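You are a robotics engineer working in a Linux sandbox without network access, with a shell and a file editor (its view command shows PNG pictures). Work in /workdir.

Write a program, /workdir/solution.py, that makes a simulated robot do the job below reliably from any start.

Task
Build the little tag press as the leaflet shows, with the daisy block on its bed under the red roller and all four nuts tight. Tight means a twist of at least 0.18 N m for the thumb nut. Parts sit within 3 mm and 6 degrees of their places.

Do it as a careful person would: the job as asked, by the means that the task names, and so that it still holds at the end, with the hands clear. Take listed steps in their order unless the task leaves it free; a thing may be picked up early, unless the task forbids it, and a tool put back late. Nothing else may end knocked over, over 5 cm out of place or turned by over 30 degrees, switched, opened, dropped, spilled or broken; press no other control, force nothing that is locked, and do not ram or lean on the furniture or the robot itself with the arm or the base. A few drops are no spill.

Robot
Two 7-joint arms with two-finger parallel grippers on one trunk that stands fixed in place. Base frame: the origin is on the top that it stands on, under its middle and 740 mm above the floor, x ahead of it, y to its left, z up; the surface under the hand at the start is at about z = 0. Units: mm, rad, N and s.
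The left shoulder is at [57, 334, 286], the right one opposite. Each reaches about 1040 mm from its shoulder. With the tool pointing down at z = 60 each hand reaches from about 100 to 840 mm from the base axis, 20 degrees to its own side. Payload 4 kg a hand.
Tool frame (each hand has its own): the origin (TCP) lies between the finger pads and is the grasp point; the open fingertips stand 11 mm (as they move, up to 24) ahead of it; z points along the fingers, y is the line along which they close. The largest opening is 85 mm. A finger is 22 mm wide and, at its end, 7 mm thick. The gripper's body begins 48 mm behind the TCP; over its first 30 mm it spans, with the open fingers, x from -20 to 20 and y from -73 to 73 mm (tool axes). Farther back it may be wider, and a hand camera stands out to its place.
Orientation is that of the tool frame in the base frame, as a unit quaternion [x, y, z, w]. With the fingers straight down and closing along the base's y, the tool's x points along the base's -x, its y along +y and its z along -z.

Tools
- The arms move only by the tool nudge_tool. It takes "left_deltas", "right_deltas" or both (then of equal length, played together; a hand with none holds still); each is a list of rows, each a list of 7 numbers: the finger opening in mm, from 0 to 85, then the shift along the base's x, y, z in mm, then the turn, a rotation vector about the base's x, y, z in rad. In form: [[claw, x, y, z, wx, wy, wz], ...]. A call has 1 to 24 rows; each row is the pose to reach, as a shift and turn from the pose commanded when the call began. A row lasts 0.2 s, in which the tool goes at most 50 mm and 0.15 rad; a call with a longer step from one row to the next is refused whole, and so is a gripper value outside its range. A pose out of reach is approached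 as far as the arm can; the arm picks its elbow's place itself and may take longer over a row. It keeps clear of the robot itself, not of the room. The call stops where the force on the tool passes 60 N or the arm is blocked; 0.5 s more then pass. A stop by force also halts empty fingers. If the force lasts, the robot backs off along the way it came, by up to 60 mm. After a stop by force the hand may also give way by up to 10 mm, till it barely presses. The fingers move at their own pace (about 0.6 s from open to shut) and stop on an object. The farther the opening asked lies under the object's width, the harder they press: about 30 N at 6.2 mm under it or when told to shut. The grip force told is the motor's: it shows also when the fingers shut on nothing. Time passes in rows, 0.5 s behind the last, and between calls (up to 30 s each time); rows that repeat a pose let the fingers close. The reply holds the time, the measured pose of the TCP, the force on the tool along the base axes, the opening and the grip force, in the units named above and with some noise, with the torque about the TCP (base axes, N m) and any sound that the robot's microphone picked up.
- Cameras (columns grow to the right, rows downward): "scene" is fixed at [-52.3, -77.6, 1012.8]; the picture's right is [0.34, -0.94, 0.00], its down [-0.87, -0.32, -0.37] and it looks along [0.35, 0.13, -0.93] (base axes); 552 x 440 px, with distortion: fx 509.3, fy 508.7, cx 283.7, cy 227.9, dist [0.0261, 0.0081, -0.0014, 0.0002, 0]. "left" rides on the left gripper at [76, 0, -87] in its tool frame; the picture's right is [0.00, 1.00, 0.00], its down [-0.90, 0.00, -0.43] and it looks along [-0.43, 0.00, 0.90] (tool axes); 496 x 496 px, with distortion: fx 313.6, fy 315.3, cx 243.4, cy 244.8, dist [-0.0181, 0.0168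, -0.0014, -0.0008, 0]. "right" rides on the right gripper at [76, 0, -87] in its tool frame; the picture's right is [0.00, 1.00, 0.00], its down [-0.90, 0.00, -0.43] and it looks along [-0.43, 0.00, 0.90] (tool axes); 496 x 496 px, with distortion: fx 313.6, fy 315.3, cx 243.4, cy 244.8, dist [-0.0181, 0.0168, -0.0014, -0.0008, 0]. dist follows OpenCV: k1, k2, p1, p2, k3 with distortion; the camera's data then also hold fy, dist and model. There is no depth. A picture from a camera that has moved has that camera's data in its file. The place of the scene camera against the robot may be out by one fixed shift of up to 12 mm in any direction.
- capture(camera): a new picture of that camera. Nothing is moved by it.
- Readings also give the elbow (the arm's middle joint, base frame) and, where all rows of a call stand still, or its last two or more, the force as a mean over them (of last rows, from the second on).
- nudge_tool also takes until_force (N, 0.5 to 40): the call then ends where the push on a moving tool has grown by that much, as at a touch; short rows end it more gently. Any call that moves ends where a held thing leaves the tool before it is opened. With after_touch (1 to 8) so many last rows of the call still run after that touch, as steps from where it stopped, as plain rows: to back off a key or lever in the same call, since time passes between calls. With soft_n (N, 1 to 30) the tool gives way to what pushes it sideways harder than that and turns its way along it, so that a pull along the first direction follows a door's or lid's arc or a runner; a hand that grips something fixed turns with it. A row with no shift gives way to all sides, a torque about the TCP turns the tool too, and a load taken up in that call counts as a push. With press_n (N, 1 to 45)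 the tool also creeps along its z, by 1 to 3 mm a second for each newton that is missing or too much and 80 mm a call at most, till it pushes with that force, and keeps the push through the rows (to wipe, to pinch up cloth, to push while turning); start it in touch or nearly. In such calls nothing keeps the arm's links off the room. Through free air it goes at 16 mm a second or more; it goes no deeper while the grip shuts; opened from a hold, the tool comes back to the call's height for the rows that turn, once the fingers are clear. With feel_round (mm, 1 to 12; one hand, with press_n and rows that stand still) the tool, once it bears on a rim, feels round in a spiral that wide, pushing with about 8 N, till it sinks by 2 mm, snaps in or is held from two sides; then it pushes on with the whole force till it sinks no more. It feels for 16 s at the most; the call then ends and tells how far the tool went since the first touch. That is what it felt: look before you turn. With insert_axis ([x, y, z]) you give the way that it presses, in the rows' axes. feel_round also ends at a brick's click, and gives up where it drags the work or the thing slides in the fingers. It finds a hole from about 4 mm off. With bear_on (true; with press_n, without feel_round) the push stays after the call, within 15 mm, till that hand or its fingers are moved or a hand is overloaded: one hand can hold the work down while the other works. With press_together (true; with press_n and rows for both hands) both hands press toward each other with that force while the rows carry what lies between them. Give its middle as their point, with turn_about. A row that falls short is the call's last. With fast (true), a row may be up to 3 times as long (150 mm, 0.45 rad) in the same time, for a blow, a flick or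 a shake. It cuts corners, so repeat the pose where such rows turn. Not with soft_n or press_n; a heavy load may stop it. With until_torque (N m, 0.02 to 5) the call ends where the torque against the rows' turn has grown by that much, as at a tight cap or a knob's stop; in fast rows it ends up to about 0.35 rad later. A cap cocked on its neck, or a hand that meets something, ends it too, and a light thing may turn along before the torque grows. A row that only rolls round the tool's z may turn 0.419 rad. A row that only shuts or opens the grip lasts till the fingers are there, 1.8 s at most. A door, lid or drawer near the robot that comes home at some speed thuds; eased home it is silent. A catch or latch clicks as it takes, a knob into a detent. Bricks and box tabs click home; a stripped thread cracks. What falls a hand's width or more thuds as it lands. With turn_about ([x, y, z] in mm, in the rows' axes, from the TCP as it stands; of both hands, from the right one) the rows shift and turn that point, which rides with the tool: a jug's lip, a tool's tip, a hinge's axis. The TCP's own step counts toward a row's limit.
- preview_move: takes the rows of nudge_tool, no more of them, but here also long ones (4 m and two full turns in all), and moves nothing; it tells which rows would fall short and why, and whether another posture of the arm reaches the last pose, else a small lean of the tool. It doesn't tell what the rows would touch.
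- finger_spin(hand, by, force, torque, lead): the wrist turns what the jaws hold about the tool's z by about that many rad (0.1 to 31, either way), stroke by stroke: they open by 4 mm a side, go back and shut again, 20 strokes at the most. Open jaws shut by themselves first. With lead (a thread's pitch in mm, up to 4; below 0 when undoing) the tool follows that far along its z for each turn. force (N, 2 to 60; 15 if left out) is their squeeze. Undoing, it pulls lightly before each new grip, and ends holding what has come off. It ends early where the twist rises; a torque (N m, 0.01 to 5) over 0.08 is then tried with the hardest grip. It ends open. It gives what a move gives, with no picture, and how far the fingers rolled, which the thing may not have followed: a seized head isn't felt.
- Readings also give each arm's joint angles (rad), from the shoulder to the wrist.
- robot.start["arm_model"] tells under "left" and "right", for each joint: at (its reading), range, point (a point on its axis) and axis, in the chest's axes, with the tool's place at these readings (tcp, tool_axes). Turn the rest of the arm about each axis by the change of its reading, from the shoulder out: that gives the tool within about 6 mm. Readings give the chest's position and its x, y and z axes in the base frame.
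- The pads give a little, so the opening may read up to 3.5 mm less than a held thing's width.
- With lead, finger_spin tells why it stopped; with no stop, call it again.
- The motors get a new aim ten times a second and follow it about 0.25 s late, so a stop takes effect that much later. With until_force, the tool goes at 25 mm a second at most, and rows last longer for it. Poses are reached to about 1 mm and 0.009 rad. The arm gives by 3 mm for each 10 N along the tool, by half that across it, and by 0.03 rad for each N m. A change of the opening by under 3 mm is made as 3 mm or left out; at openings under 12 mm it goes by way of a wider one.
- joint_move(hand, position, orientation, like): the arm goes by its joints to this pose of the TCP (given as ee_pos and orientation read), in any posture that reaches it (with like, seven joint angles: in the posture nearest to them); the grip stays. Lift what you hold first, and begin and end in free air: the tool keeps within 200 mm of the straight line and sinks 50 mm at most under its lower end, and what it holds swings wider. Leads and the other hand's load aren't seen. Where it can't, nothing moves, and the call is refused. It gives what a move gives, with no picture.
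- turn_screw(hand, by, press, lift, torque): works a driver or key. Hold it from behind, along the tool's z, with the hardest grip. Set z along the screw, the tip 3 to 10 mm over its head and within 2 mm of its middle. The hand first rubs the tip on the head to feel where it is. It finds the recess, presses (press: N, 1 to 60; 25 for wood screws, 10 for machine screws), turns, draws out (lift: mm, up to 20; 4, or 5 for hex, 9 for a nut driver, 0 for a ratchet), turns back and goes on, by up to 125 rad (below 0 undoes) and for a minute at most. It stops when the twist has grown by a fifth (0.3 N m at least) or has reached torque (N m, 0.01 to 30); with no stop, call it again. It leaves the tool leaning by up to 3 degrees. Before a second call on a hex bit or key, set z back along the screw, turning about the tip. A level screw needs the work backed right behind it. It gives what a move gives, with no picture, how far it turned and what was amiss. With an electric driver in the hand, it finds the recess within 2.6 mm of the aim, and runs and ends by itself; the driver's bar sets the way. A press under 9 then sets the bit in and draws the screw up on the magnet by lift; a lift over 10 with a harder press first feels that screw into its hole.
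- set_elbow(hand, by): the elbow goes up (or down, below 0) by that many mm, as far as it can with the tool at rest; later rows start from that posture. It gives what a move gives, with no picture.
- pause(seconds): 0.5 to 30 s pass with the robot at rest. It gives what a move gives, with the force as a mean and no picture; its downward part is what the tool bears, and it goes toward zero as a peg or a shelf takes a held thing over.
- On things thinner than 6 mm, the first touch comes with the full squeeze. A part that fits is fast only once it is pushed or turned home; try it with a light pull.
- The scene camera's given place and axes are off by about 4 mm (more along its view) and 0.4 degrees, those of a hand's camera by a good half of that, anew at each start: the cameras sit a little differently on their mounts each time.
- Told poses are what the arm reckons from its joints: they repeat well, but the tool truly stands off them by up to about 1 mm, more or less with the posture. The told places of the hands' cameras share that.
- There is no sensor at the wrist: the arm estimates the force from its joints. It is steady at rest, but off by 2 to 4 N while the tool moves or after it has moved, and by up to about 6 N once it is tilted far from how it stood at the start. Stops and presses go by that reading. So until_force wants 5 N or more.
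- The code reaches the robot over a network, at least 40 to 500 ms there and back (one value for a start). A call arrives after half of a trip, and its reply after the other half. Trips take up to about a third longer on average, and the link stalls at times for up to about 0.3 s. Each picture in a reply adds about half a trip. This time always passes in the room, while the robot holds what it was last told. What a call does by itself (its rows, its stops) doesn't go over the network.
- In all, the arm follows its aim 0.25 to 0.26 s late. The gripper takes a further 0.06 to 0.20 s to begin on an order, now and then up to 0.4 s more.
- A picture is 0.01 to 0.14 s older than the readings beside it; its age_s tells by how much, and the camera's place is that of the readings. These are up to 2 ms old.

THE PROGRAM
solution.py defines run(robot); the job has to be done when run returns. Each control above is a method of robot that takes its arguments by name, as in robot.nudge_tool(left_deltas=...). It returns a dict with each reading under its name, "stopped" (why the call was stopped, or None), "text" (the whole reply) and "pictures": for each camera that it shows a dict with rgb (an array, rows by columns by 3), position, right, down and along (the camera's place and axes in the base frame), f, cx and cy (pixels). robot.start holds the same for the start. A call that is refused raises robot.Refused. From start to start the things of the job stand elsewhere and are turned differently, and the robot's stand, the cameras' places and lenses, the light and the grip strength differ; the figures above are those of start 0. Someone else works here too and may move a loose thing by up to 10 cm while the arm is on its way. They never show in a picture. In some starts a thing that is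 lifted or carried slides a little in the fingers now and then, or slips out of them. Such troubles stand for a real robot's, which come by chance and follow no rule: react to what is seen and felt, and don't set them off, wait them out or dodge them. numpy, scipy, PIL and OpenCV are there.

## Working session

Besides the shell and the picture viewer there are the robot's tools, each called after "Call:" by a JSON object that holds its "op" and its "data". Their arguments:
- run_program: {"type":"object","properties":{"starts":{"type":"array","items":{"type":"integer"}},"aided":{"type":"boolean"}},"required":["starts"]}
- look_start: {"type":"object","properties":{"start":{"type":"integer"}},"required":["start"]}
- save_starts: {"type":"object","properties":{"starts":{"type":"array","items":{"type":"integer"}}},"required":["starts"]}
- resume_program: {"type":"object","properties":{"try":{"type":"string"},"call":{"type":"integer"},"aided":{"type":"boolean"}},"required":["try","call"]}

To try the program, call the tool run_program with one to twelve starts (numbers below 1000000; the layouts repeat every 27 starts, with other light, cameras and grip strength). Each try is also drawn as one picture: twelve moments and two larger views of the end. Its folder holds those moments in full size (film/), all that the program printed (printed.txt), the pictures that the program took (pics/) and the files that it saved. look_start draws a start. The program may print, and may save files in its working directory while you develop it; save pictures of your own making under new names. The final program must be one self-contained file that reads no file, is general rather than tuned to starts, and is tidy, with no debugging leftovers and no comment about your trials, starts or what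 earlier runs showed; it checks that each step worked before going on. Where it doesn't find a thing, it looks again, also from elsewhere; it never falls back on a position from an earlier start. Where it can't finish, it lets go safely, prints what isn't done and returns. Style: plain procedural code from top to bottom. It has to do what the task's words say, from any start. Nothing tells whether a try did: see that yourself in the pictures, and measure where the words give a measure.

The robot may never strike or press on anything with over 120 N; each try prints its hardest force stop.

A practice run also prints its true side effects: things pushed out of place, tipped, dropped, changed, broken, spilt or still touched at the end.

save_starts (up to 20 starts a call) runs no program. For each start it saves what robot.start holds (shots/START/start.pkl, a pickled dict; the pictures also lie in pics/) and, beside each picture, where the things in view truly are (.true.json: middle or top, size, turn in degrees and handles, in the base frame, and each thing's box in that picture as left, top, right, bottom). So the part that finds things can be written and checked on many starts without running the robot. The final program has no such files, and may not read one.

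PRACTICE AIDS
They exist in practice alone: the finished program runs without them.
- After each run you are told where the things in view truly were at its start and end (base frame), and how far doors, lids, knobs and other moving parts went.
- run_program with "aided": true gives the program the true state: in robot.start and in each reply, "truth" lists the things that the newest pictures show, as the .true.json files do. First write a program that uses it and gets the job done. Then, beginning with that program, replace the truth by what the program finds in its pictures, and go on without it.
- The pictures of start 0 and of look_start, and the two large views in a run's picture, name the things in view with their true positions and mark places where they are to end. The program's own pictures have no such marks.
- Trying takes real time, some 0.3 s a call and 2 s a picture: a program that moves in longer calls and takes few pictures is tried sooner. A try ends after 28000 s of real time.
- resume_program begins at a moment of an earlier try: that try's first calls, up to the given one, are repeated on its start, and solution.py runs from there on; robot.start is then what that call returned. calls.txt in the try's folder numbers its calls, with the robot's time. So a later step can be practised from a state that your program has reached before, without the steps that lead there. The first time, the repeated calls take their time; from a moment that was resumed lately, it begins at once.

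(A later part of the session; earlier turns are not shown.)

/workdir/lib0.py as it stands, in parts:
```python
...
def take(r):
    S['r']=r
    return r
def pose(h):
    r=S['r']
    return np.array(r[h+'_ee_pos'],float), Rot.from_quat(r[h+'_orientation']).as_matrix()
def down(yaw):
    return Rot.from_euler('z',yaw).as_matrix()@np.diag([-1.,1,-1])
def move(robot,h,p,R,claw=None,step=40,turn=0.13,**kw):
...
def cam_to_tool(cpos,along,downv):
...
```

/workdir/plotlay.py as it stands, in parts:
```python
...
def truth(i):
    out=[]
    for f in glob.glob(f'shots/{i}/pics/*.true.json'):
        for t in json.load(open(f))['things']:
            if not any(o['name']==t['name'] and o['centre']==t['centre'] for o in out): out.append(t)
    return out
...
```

View /workdir/v/leaf0.png

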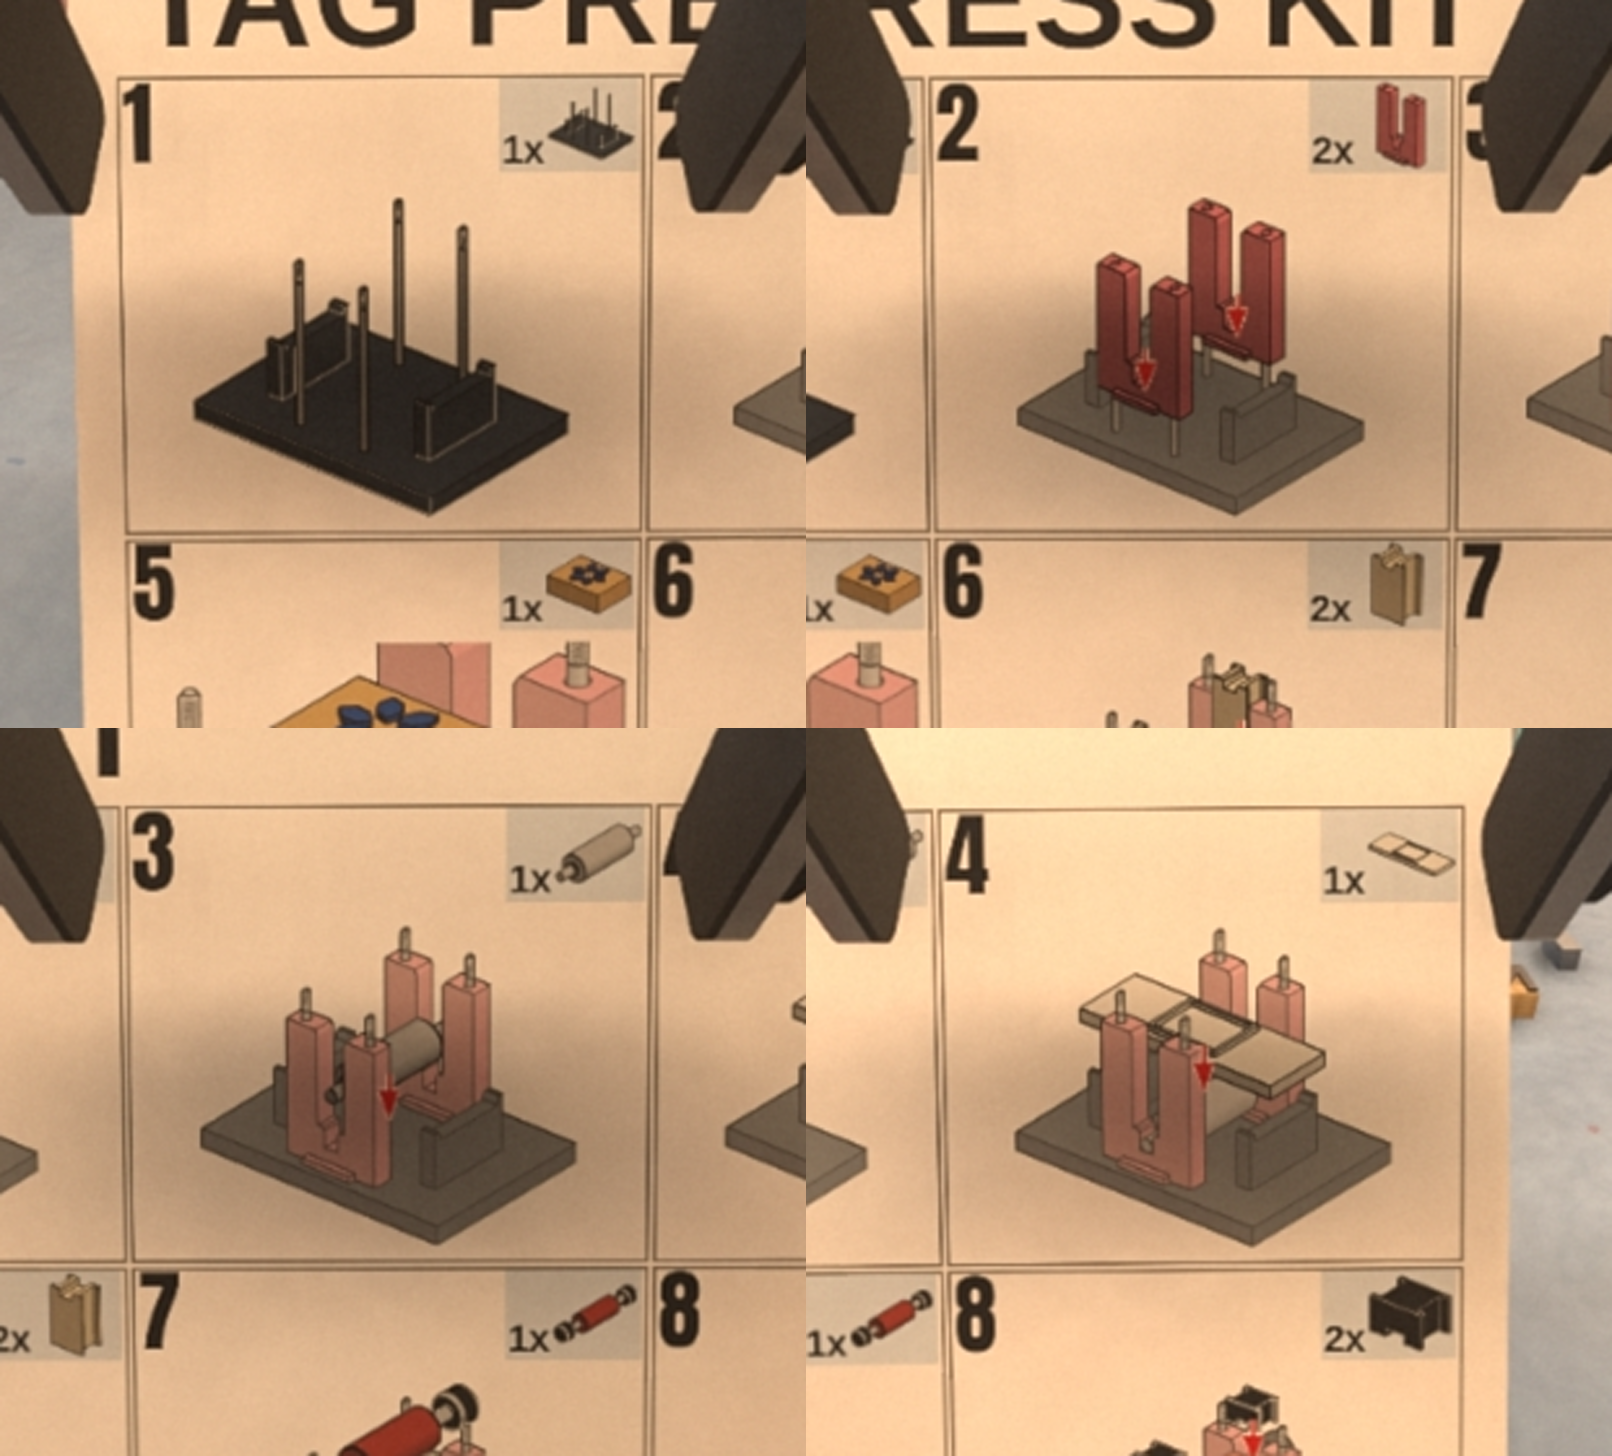

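View /workdir/v/leaf1.png

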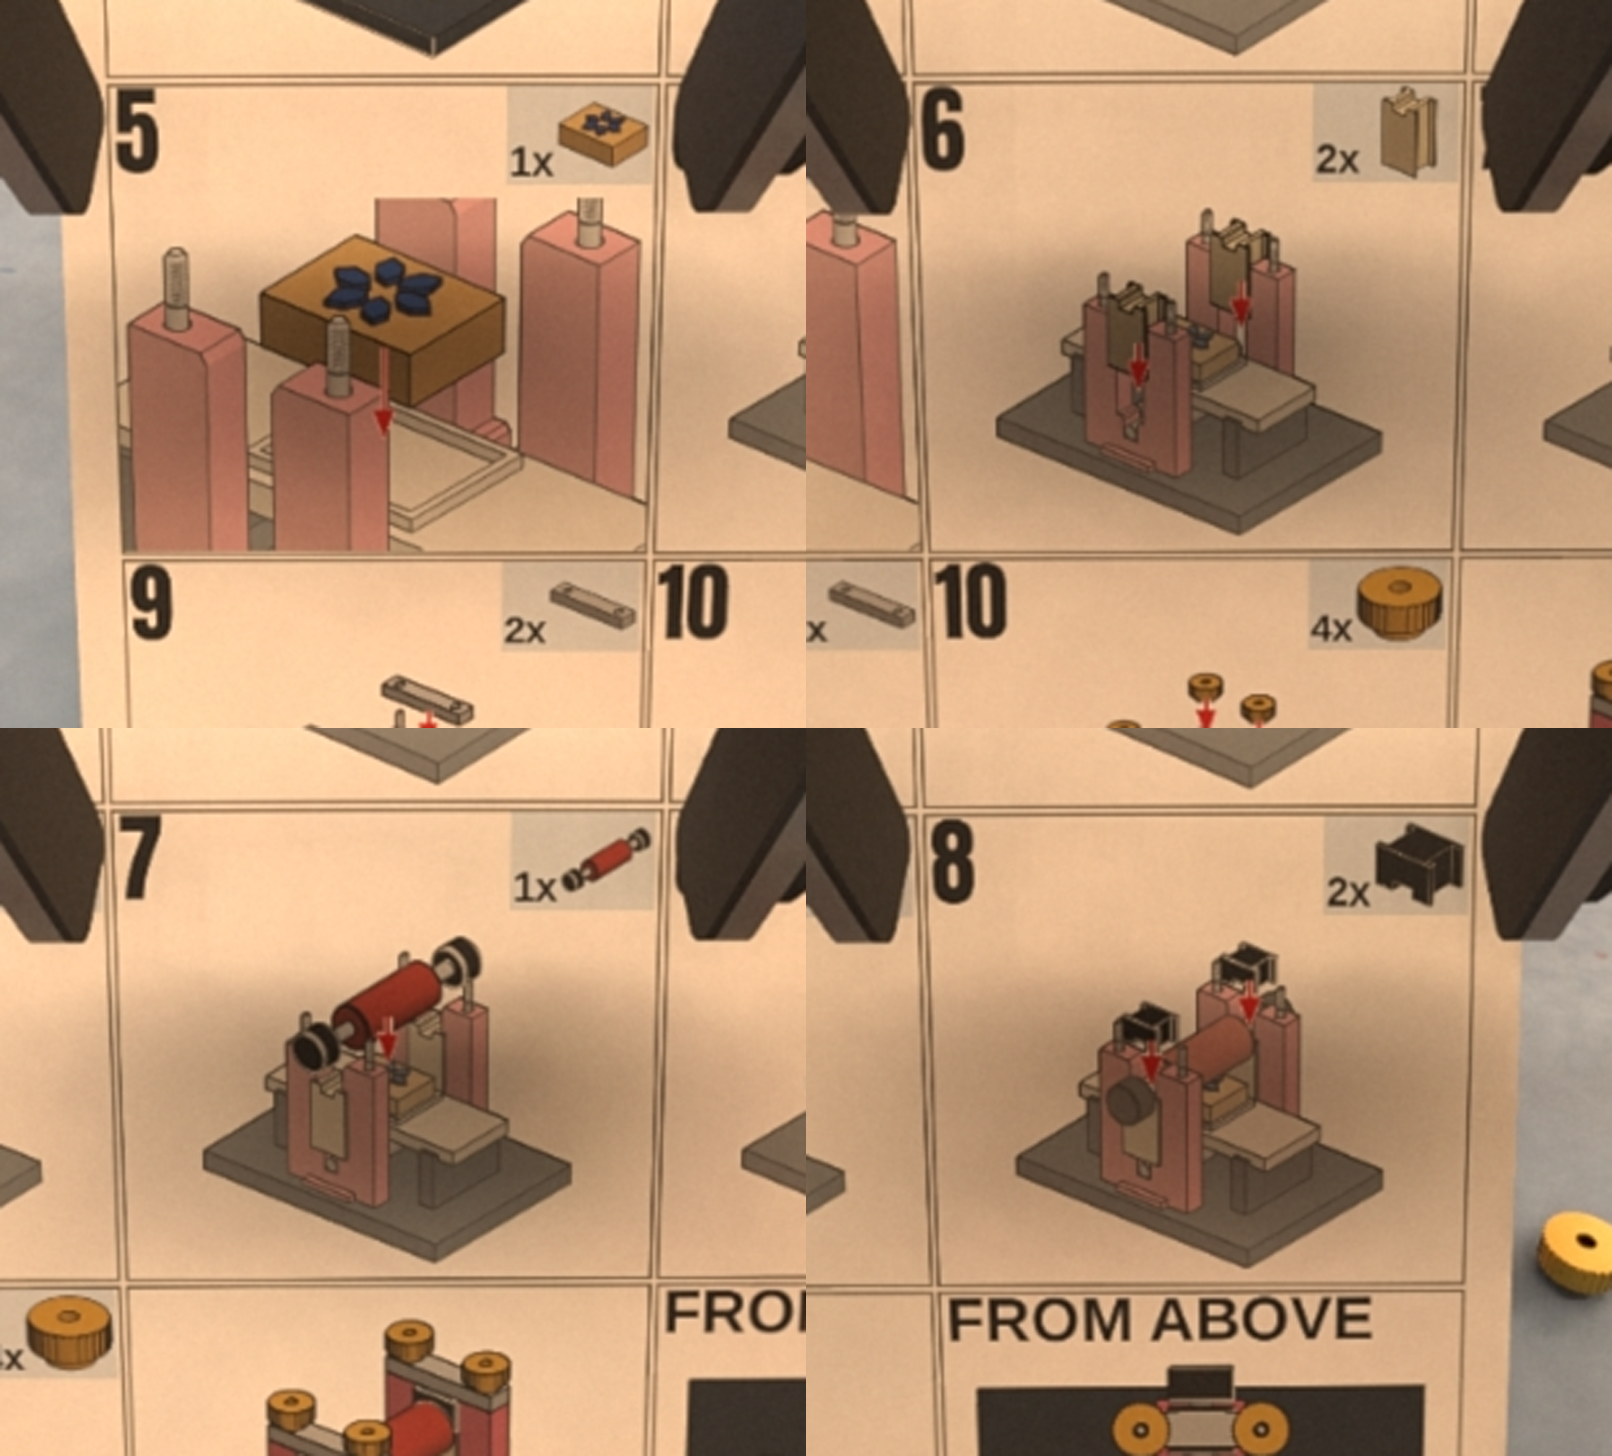

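View /workdir/v/leaf2.png

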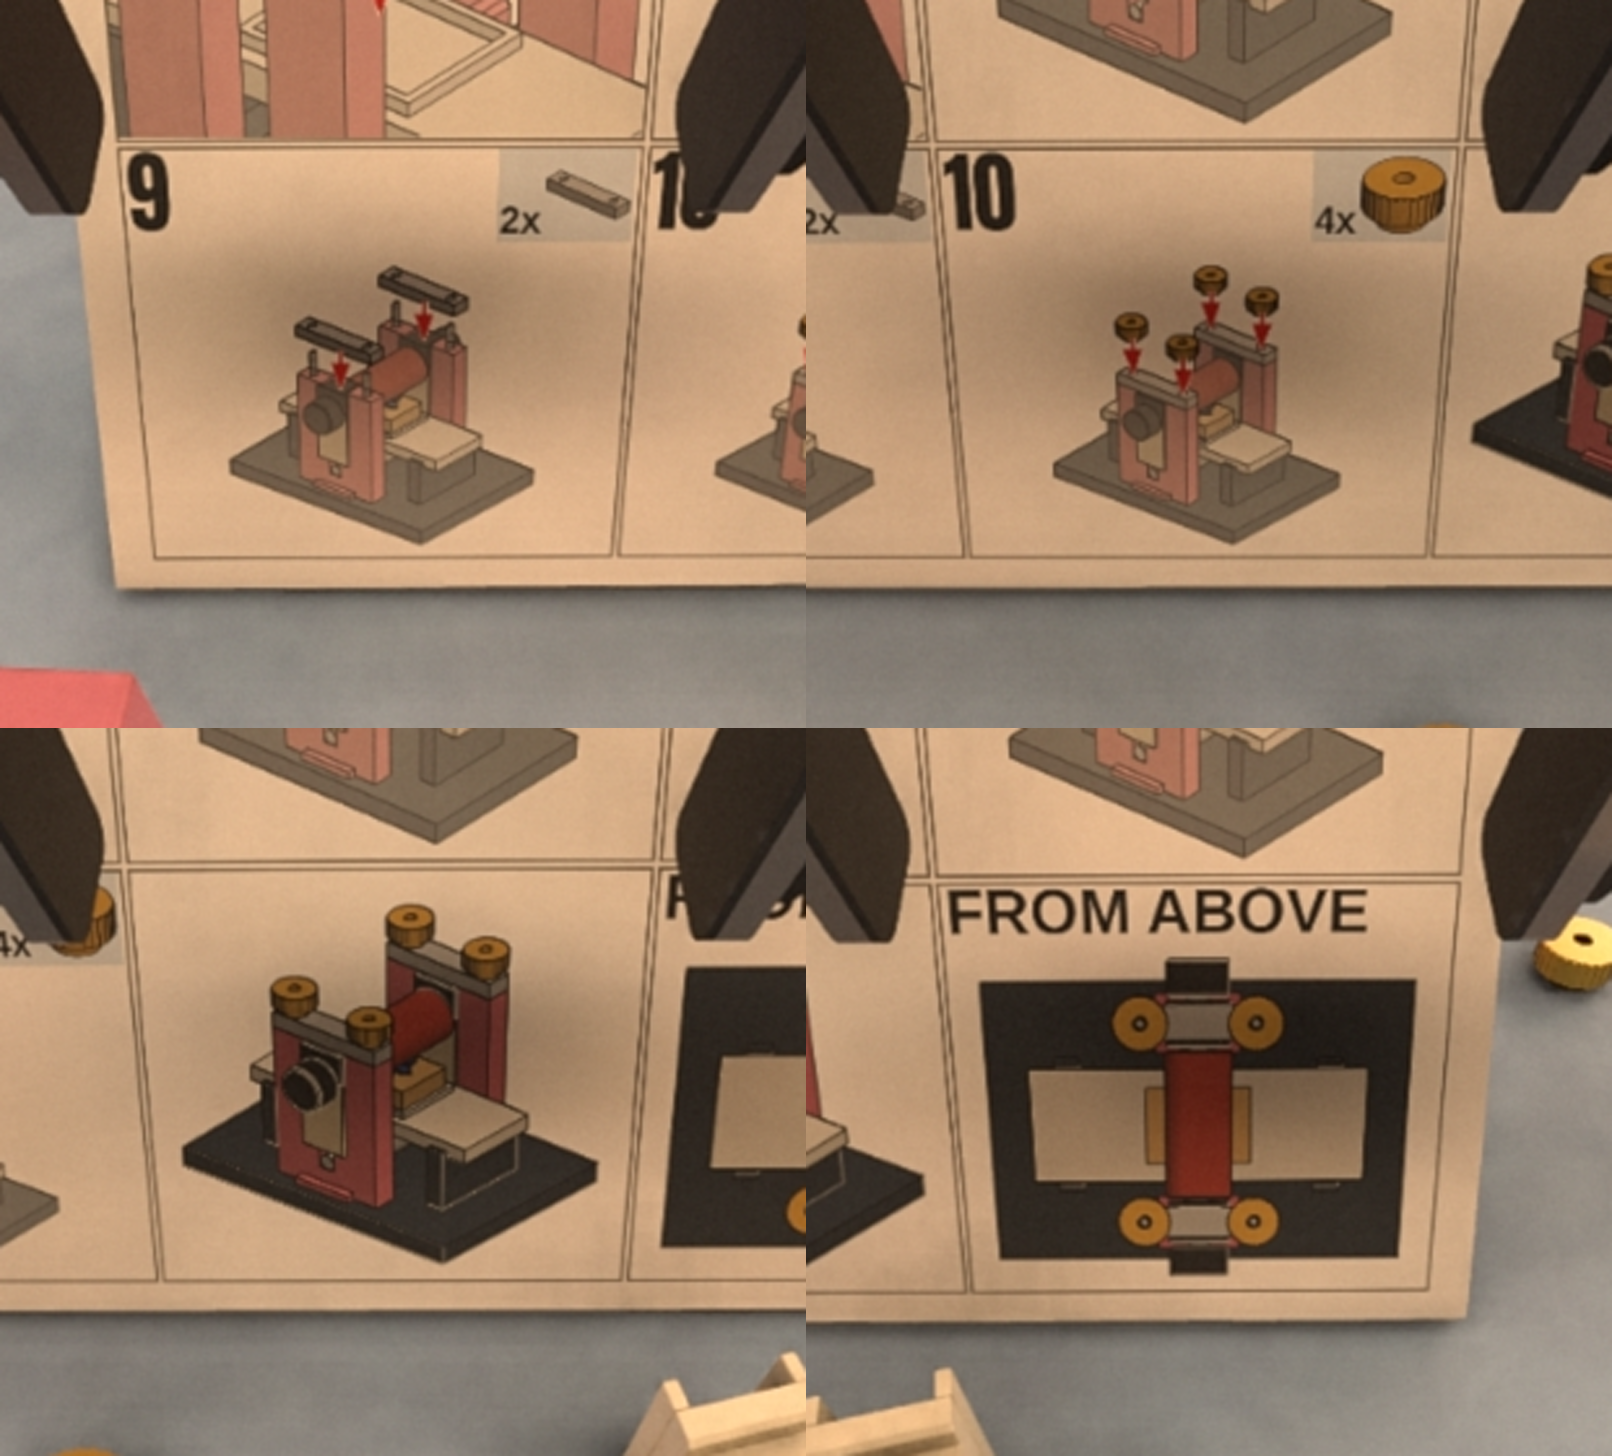

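```bash
cd /workdir
cat > ex1.py <<'E'
def view(robot,h,tgt,az,ang,dist,off=0):
    fw=np.array([np.cos(np.radians(az)),np.sin(np.radians(az)),0]); an=np.radians(ang)
    al=fw*np.sin(an)+np.array([0,0,-np.cos(an)])
    dn=fw*np.cos(an)+np.array([0,0,np.sin(an)])
    c=np.array(tgt)-al*dist+dn*off
    p,R=cam_to_tool(c,al,dn)
    p0,R0=pose(h)
    z=max(220,p[2])
    move(robot,h,[p0[0],p0[1],z],R0,85)
    move(robot,h,[p[0],p[1],z],R,85)
    r=move(robot,h,p,R,85,until_force=15)
    print(h,tgt,az,ang,r['stopped'],p,pose(h)[0])
    pic=robot.capture(camera=h)['pictures'][h]
    pic['tool']=pose(h); pic['tgt']=tgt
    return pic
def run(robot):
    take(robot.start)
    pics=[]
    p,R=pose('right'); move(robot,'right',p+[-50,-200,50],R)
    L='left'
    for a in [((350,307,50),-23,25,190),((350,307,50),-113,25,190),((350,307,50),-113,62,150),((350,307,40),-70,50,170),
              ((257,292,5),-4,10,140),((257,292,5),-94,40,150),
              ((272,460,20),0,20,190),((272,460,20),-89,40,190),((272,496,20),-60,50,150),
              ((186,169,9),-26,15,140),((186,169,9),-116,55,130),((186,169,9),-26,55,130),
              ((198,91,25),-68,20,150),((198,91,25),-68,55,140),
              ((347,102,70),23,15,260),((347,102,70),-67,30,260),((347,102,130),-67,50,160)]:
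        pics.append(view(robot,L,*a))
    p,R=pose(L); move(robot,L,[p[0],p[1],300],R); move(robot,L,[350,400,350],down(0))
    L='right'
    for a in [((344,-180,7),7,15,160),((344,-180,7),97,45,160),((566,-200,9),-6,15,140),((566,-200,9),-6,55,130),
              ((427,-102,25),27,55,130),((427,-102,25),117,50,140),((427,-102,25),117,15,160),((240,-84,8),90,60,130),((240,-84,8),90,15,140),
              ((347,102,50),113,40,230)]:
        pics.append(view(robot,L,*a))
    pickle.dump(pics,open('parts.pkl','wb'))
E
cat lib0.py ex1.py > solution.py
```

```text
(no output)
```

Call:
{"op": "run_program", "data": {"starts": [0]}}

```text
start 0: the program ran to its end; ended at 201 s after 111 calls; force stops 0; side effects: none; picture: runs/005_start0/film.png
truly, at the start (base frame, mm): tag press base middle [347.0, 102.0, 69.0], turned 113.0 degrees; side frame middle [350.0, 307.0, 50.0], turned -23.0 degrees; bearing block middle [198.0, 91.0, 25.0], turned -158.0 degrees; pressure block middle [186.0, 169.0, 9.0], turned -26.0 degrees; bridge bar middle [257.0, 292.0, 5.0], turned 86.0 degrees; side frame middle [133.0, -73.0, 50.0], turned 35.0 degrees; bearing block middle [427.0, -102.0, 25.0], turned -63.0 degrees; pressure block middle [266.0, -298.0, 9.0], turned 25.0 degrees; bridge bar middle [138.0, -207.0, 5.0], turned 72.0 degrees; steel roller middle [273.0, 428.0, 21.0], turned -89.0 degrees; rubber roller middle [272.0, 496.0, 22.0], turned -89.0 degrees; press bed middle [344.0, -180.0, 7.0], turned -83.0 degrees; daisy relief block middle [566.0, -200.0, 9.0], turned 84.0 degrees; thumb nut middle [240.0, -84.0, 8.0], turned 52.0 degrees; thumb nut middle [146.0, -2.0, 8.0], turned -93.0 degrees; thumb nut middle [151.0, -298.0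, 8.0], turned -28.0 degrees
truly, at the end (base frame, mm): tag press base middle [347.0, 102.0, 69.0], turned 113.0 degrees; side frame middle [356.0, 307.0, 50.0], turned -25.0 degrees; bearing block middle [198.0, 91.0, 25.0], turned -158.0 degrees; pressure block middle [186.0, 169.0, 9.0], turned -26.0 degrees; bridge bar middle [257.0, 292.0, 5.0], turned 86.0 degrees; side frame middle [131.0, -73.0, 50.0], turned 37.0 degrees; bearing block middle [427.0, -102.0, 25.0], turned -63.0 degrees; pressure block middle [266.0, -298.0, 9.0], turned 25.0 degrees; bridge bar middle [138.0, -207.0, 5.0], turned 72.0 degrees; steel roller middle [273.0, 428.0, 21.0], turned -89.0 degrees; rubber roller middle [272.0, 496.0, 22.0], turned -89.0 degrees; press bed middle [344.0, -180.0, 7.0], turned -83.0 degrees; daisy relief block middle [566.0, -200.0, 9.0], turned 84.0 degrees; thumb nut middle [240.0, -84.0, 8.0], turned 52.0 degrees; thumb nut middle [146.0, -2.0, 8.0], turned -93.0 degrees; thumb nut middle [151.0, -298.0, 8.0], turned -28.0 degrees
left (350, 307, 50) -23 25 None [345.16 309.05 134.37] [344.7 308.8 134.2]
left (350, 307, 50) -113 25 None [352.05 311.84 134.37] [348.6 309.2 215.2]
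left (350, 307, 50) -113 62 None [357.68 325.09  95.44] [346.8 308.4 217.1]
left (350, 307, 40) -70 50 None [341.42 330.58 101.39] [341.7 330.2 101.1]
left (257, 292, 5) -4 10 None [282.38 290.23  38.62] [281.2 290.4  38.8]
left (257, 292, 5) -94 40 None [257.08 293.2   54.5 ] [256.9 293.4 102.3]
left (272, 460, 20) 0 20 None [274.12 460.   104.51] [273.4 458.7 103.7]
left (272, 460, 20) -89 40 None [271.53 486.91 100.14] [272.5 476.  218.8]
left (272, 496, 20) -60 50 None [267.11 504.47  68.53] [270.9 476.5 209. ]
left (186, 169, 9) -26 15 None [206.15 159.17  44.71] [206.  159.8  45. ]
left (186, 169, 9) -116 55 None [184.94 166.83  45.03] [185.7 166.7 152.6]
left (186, 169, 9) -26 55 None [188.17 167.94  45.03] [187.  166.7 219.8]
left (198, 91, 25) -68 20 None [203.92  76.35  71.92] [204.1  76.5  72. ]
left (198, 91, 25) -68 55 None [195.84  96.36  66.76] [195.7  96.  217.9]
left (347, 102, 70) 23 15 None [339.05  98.62 221.62] [338.6  97.7 222.2]
left (347, 102, 70) -67 30 None [328.41 145.8  214.21] [328.7 145.4 214.5]
left (347, 102, 130) -67 50 None [340.19 118.05 184.96] [340.6 117.8 184.9]
right (344, -180, 7) 7 15 None [ 361.11 -177.9    62.02] [ 361.  -178.3   62.6]
right (344, -180, 7) 97 45 None [ 345.53 -192.49   63.27] [ 344.2 -192.2   63.4]
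right (566, -200, 9) -6 15 None [ 588.29 -202.34   44.71] [ 588.  -201.4   44.8]
right (566, -200, 9) -6 55 None [ 568.4  -200.25   45.03] [ 568.7 -199.4   44.8]
right (427, -102, 25) 27 55 None [ 429.15 -100.9    61.03] [ 428.6 -101.4   60.6]
right (427, -102, 25) 117 50 None [ 427.96 -103.89   67.11] [ 425.9 -102.3  217.8]
right (427, -102, 25) 117 15 None [419.17 -86.64  80.02] [ 423.2 -101.2  215.8]
right (240, -84, 8) 90 60 None [240.   -84.74  44.1 ] [240.7 -84.8 165.5]
right (240, -84, 8) 90 15 None [240.   -61.58  43.71] [239.9 -62.   43.1]
right (347, 102, 50) 113 40 None [367.56  53.56 160.78] [348.1  37.8 214.7]
```

```bash
cd /workdir; cat > vis0.py <<'E'
import pickle,cv2,numpy as np
def proj(pic,P):
    P=np.atleast_2d(P).astype(float)-pic['position']
    x=P@pic['right'];y=P@pic['down'];z=P@pic['along']
    x=x/z;y=y/z;k1,k2,p1,p2,k3=pic['dist'];r=x*x+y*y;g=1+k1*r+k2*r*r
    return np.c_[pic['f']*(x*g+2*p1*x*y+p2*(r+2*x*x))+pic['cx'],pic['fy']*(y*g+p1*(r+2*y*y)+2*p2*x*y)+pic['cy']]
def crop(pic,c,half,size=530,gamma=1.0,rot=True):
    u=proj(pic,c)[0]; s=size/(2*half)
    M=np.array([[s,0,size/2-s*u[0]],[0,s,size/2-s*u[1]]])
    im=cv2.warpAffine(pic['rgb'][:,:,::-1],M,(size,size),flags=cv2.INTER_CUBIC)
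    im=(255*(im/255.)**gamma).astype(np.uint8)
    return cv2.rotate(im,cv2.ROTATE_180) if rot else im
def sheet(ims,n,name):
    while len(ims)%n: ims=ims+[ims[0]*0]
    cv2.imwrite(name,np.vstack([np.hstack(ims[i:i+n]) for i in range(0,len(ims),n)]))
E
python3 -c "
from vis0 import *
P=pickle.load(open('runs/005_start0/parts.pkl','rb'))
f=lambda i,h,g=1:crop(P[i],P[i]['tgt'],h,gamma=g)
sheet([f(0,110),f(3,130),f(4,100),f(5,80),f(9,55,.5),f(10,45,.5),f(12,65),f(21,90),f(24,40)],3,'v/a.png')
sheet([f(6,170),f(14,170,.6),f(15,170,.6),f(16,200,.6),f(17,180),f(18,150),f(19,80),f(20,80),f(25,45)],3,'v/b.png')
"
```

```text
(no output)
```

View /workdir/v/a.png

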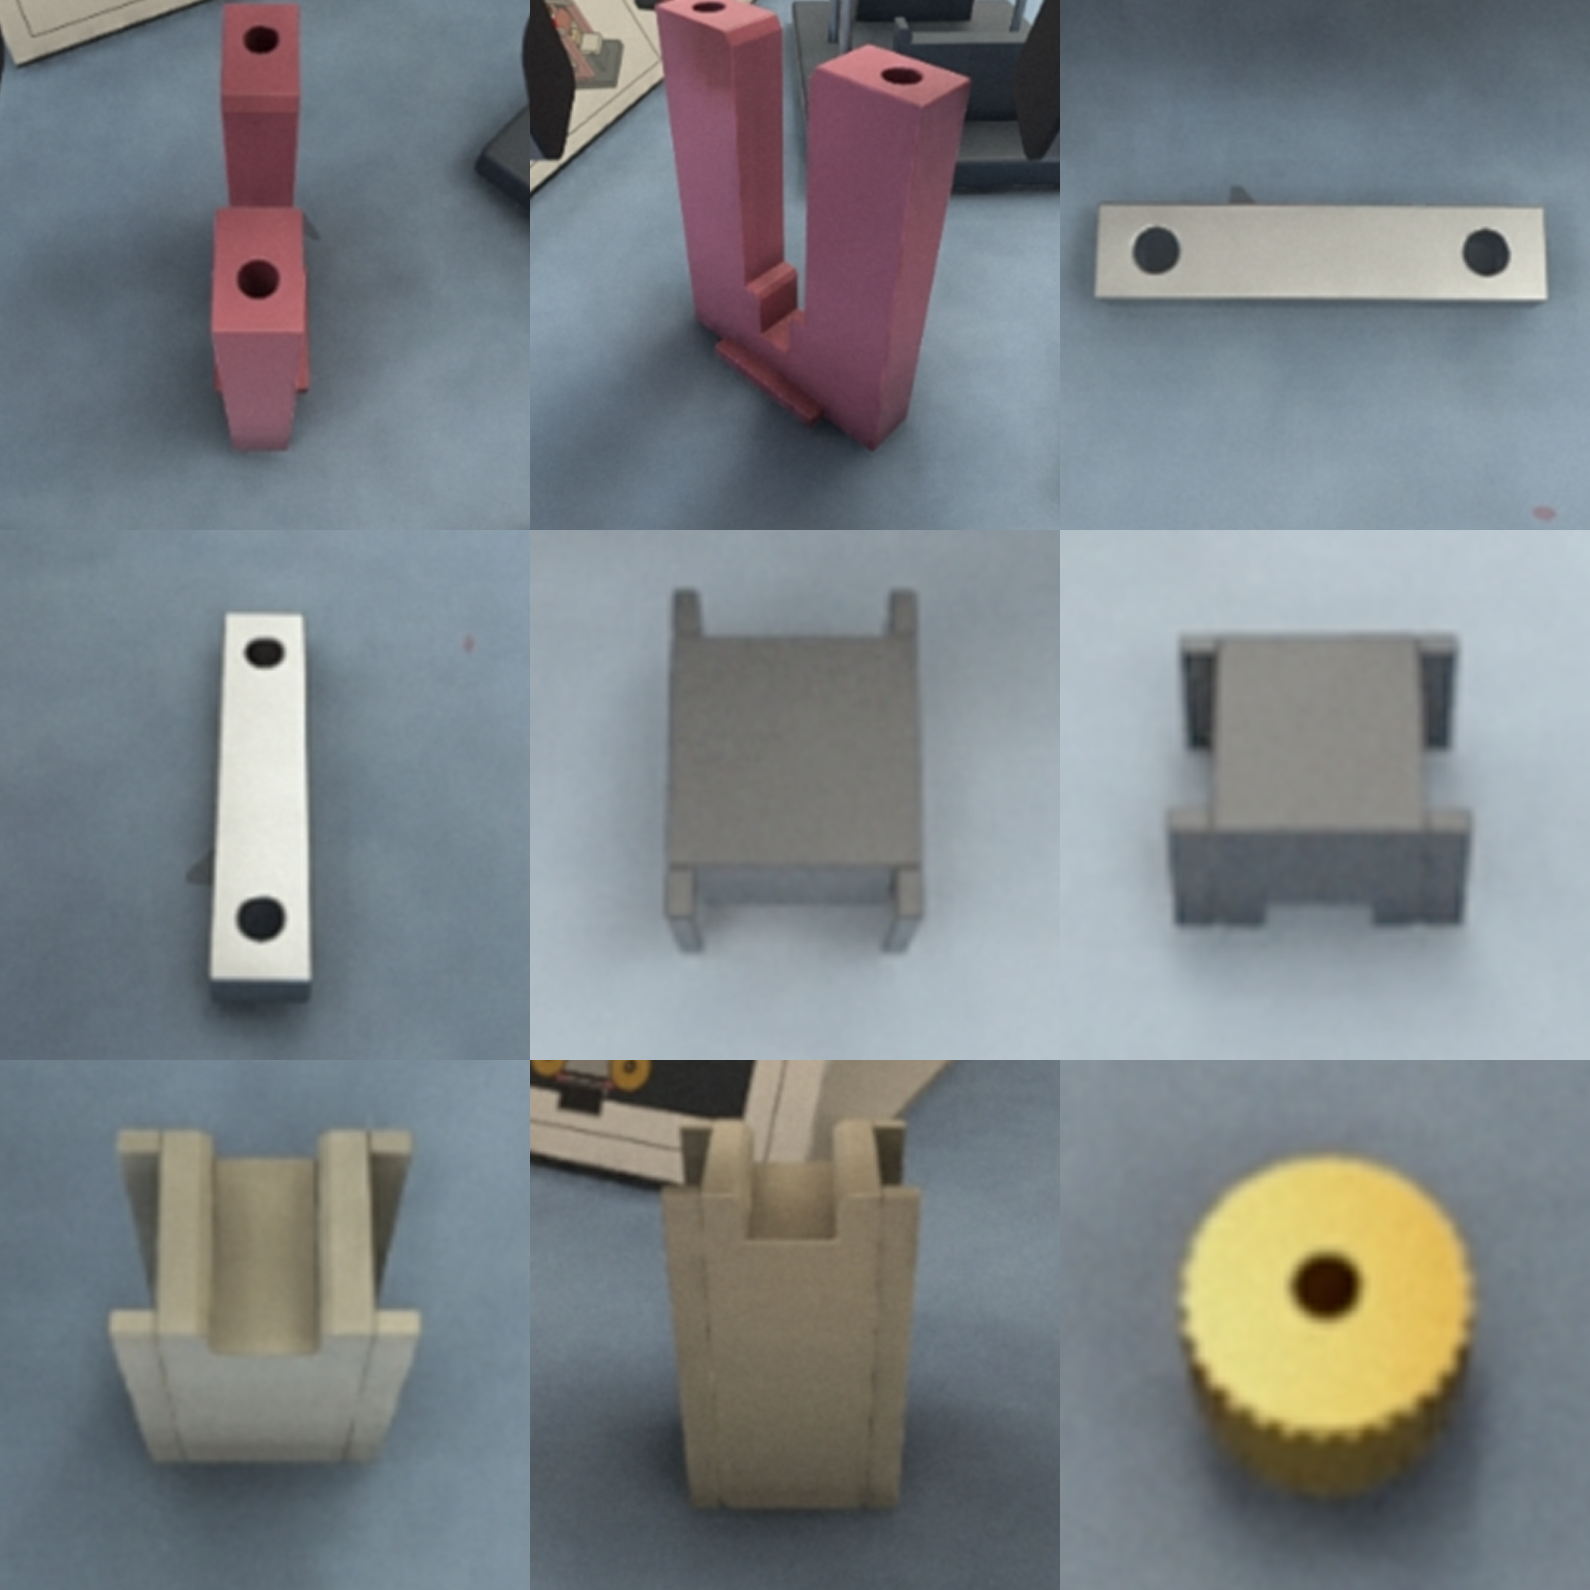

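View /workdir/v/b.png

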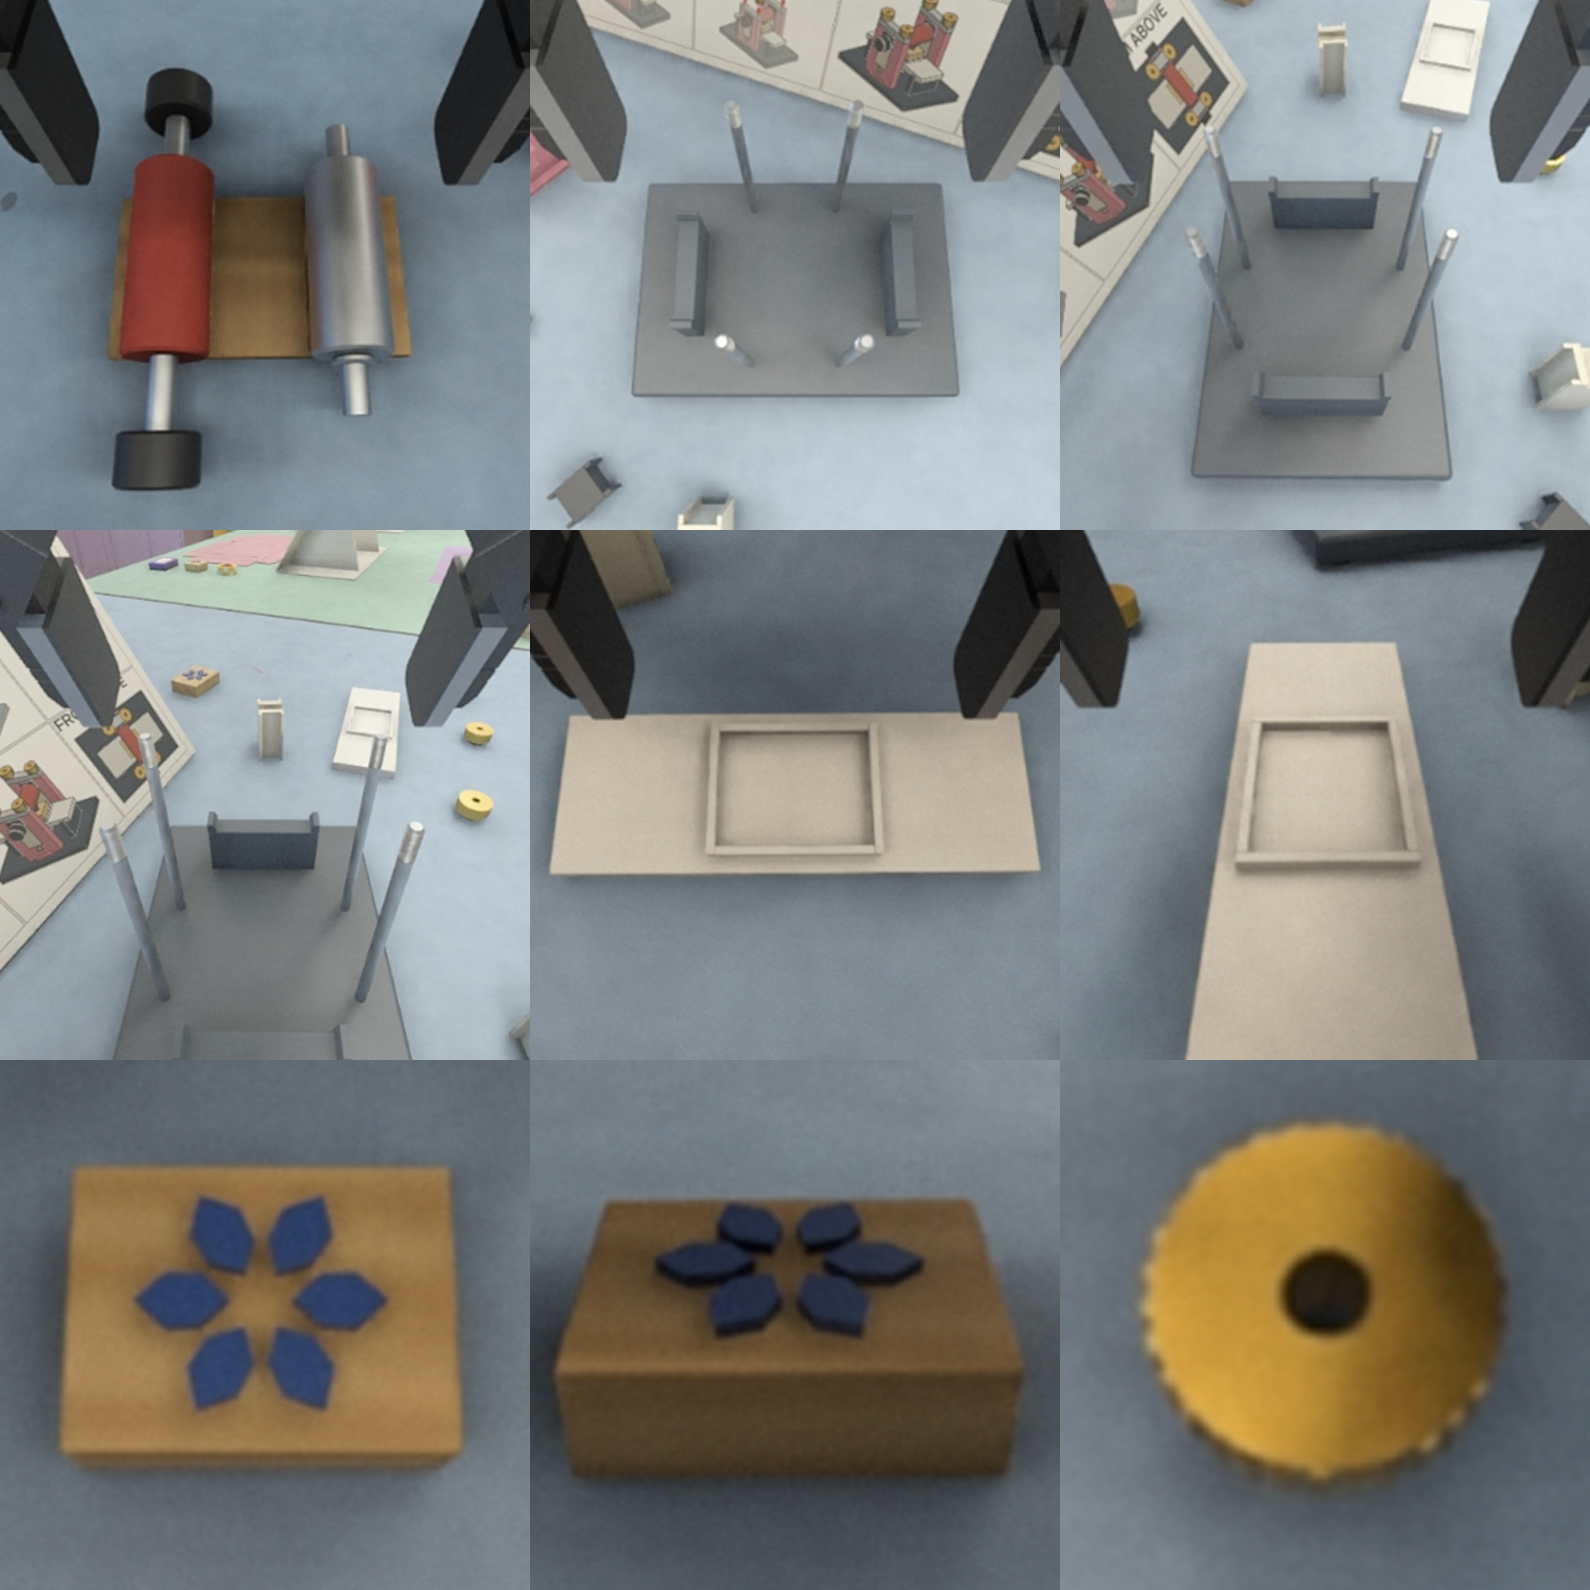

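```bash
cd /workdir; cat > meas.py <<'E'
from vis0 import *
def ortho(pic,c,yaw,z,hx,hy,s,gamma=1,plane='xy',off=0):
    a=np.radians(yaw); ex=np.array([np.cos(a),np.sin(a),0]); ey=np.array([-np.sin(a),np.cos(a),0]); ez=np.array([0,0,1.])
    u,v=np.meshgrid(np.arange(-hx,hx,1/s),-np.arange(-hy,hy,1/s))
    o=np.array([c[0],c[1],z])
    if plane=='xy': P=o+u[...,None]*ex+v[...,None]*ey
    if plane=='xz': P=o+u[...,None]*ex+v[...,None]*ez+off*ey
    if plane=='yz': P=o+u[...,None]*ey+v[...,None]*ez+off*ex
    q=proj(pic,P.reshape(-1,3)).reshape(*u.shape,2).astype(np.float32)
    im=cv2.remap(np.ascontiguousarray(pic['rgb'][:,:,::-1]),q[...,0],q[...,1],cv2.INTER_CUBIC)
    im=(255*(im/255.)**gamma).astype(np.uint8)
    for k in range(-200,200,10):
        x=int(round((k+hx)*s)); y=int(round((hy-k)*s))
        if 0<=x<im.shape[1]: im[::4,x]=(0,255,255) if k else (0,0,255)
        if 0<=y<im.shape[0]: im[y,::4]=(0,255,255) if k else (0,0,255)
    return im
E
python3 -c "
from meas import *
P=pickle.load(open('runs/005_start0/parts.pkl','rb'))
s=5
a=[ortho(P[3],(356,307),-25,50,80,53,s,plane='xz',off=8),ortho(P[6],(272,462),0,21,80,53,s),
ortho(P[17],(344,-180),-83,14,80,53,s),ortho(P[14],(347,102),113,52,80,53,s,.6),
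ortho(P[16],(347,102),113,52,80,53,s,.6,'yz',-54),ortho(P[15],(347,102),113,112,80,53,s,.6,'yz',27)]
sheet(a,2,'v/a.png')
"
```

```text
(no output)
```

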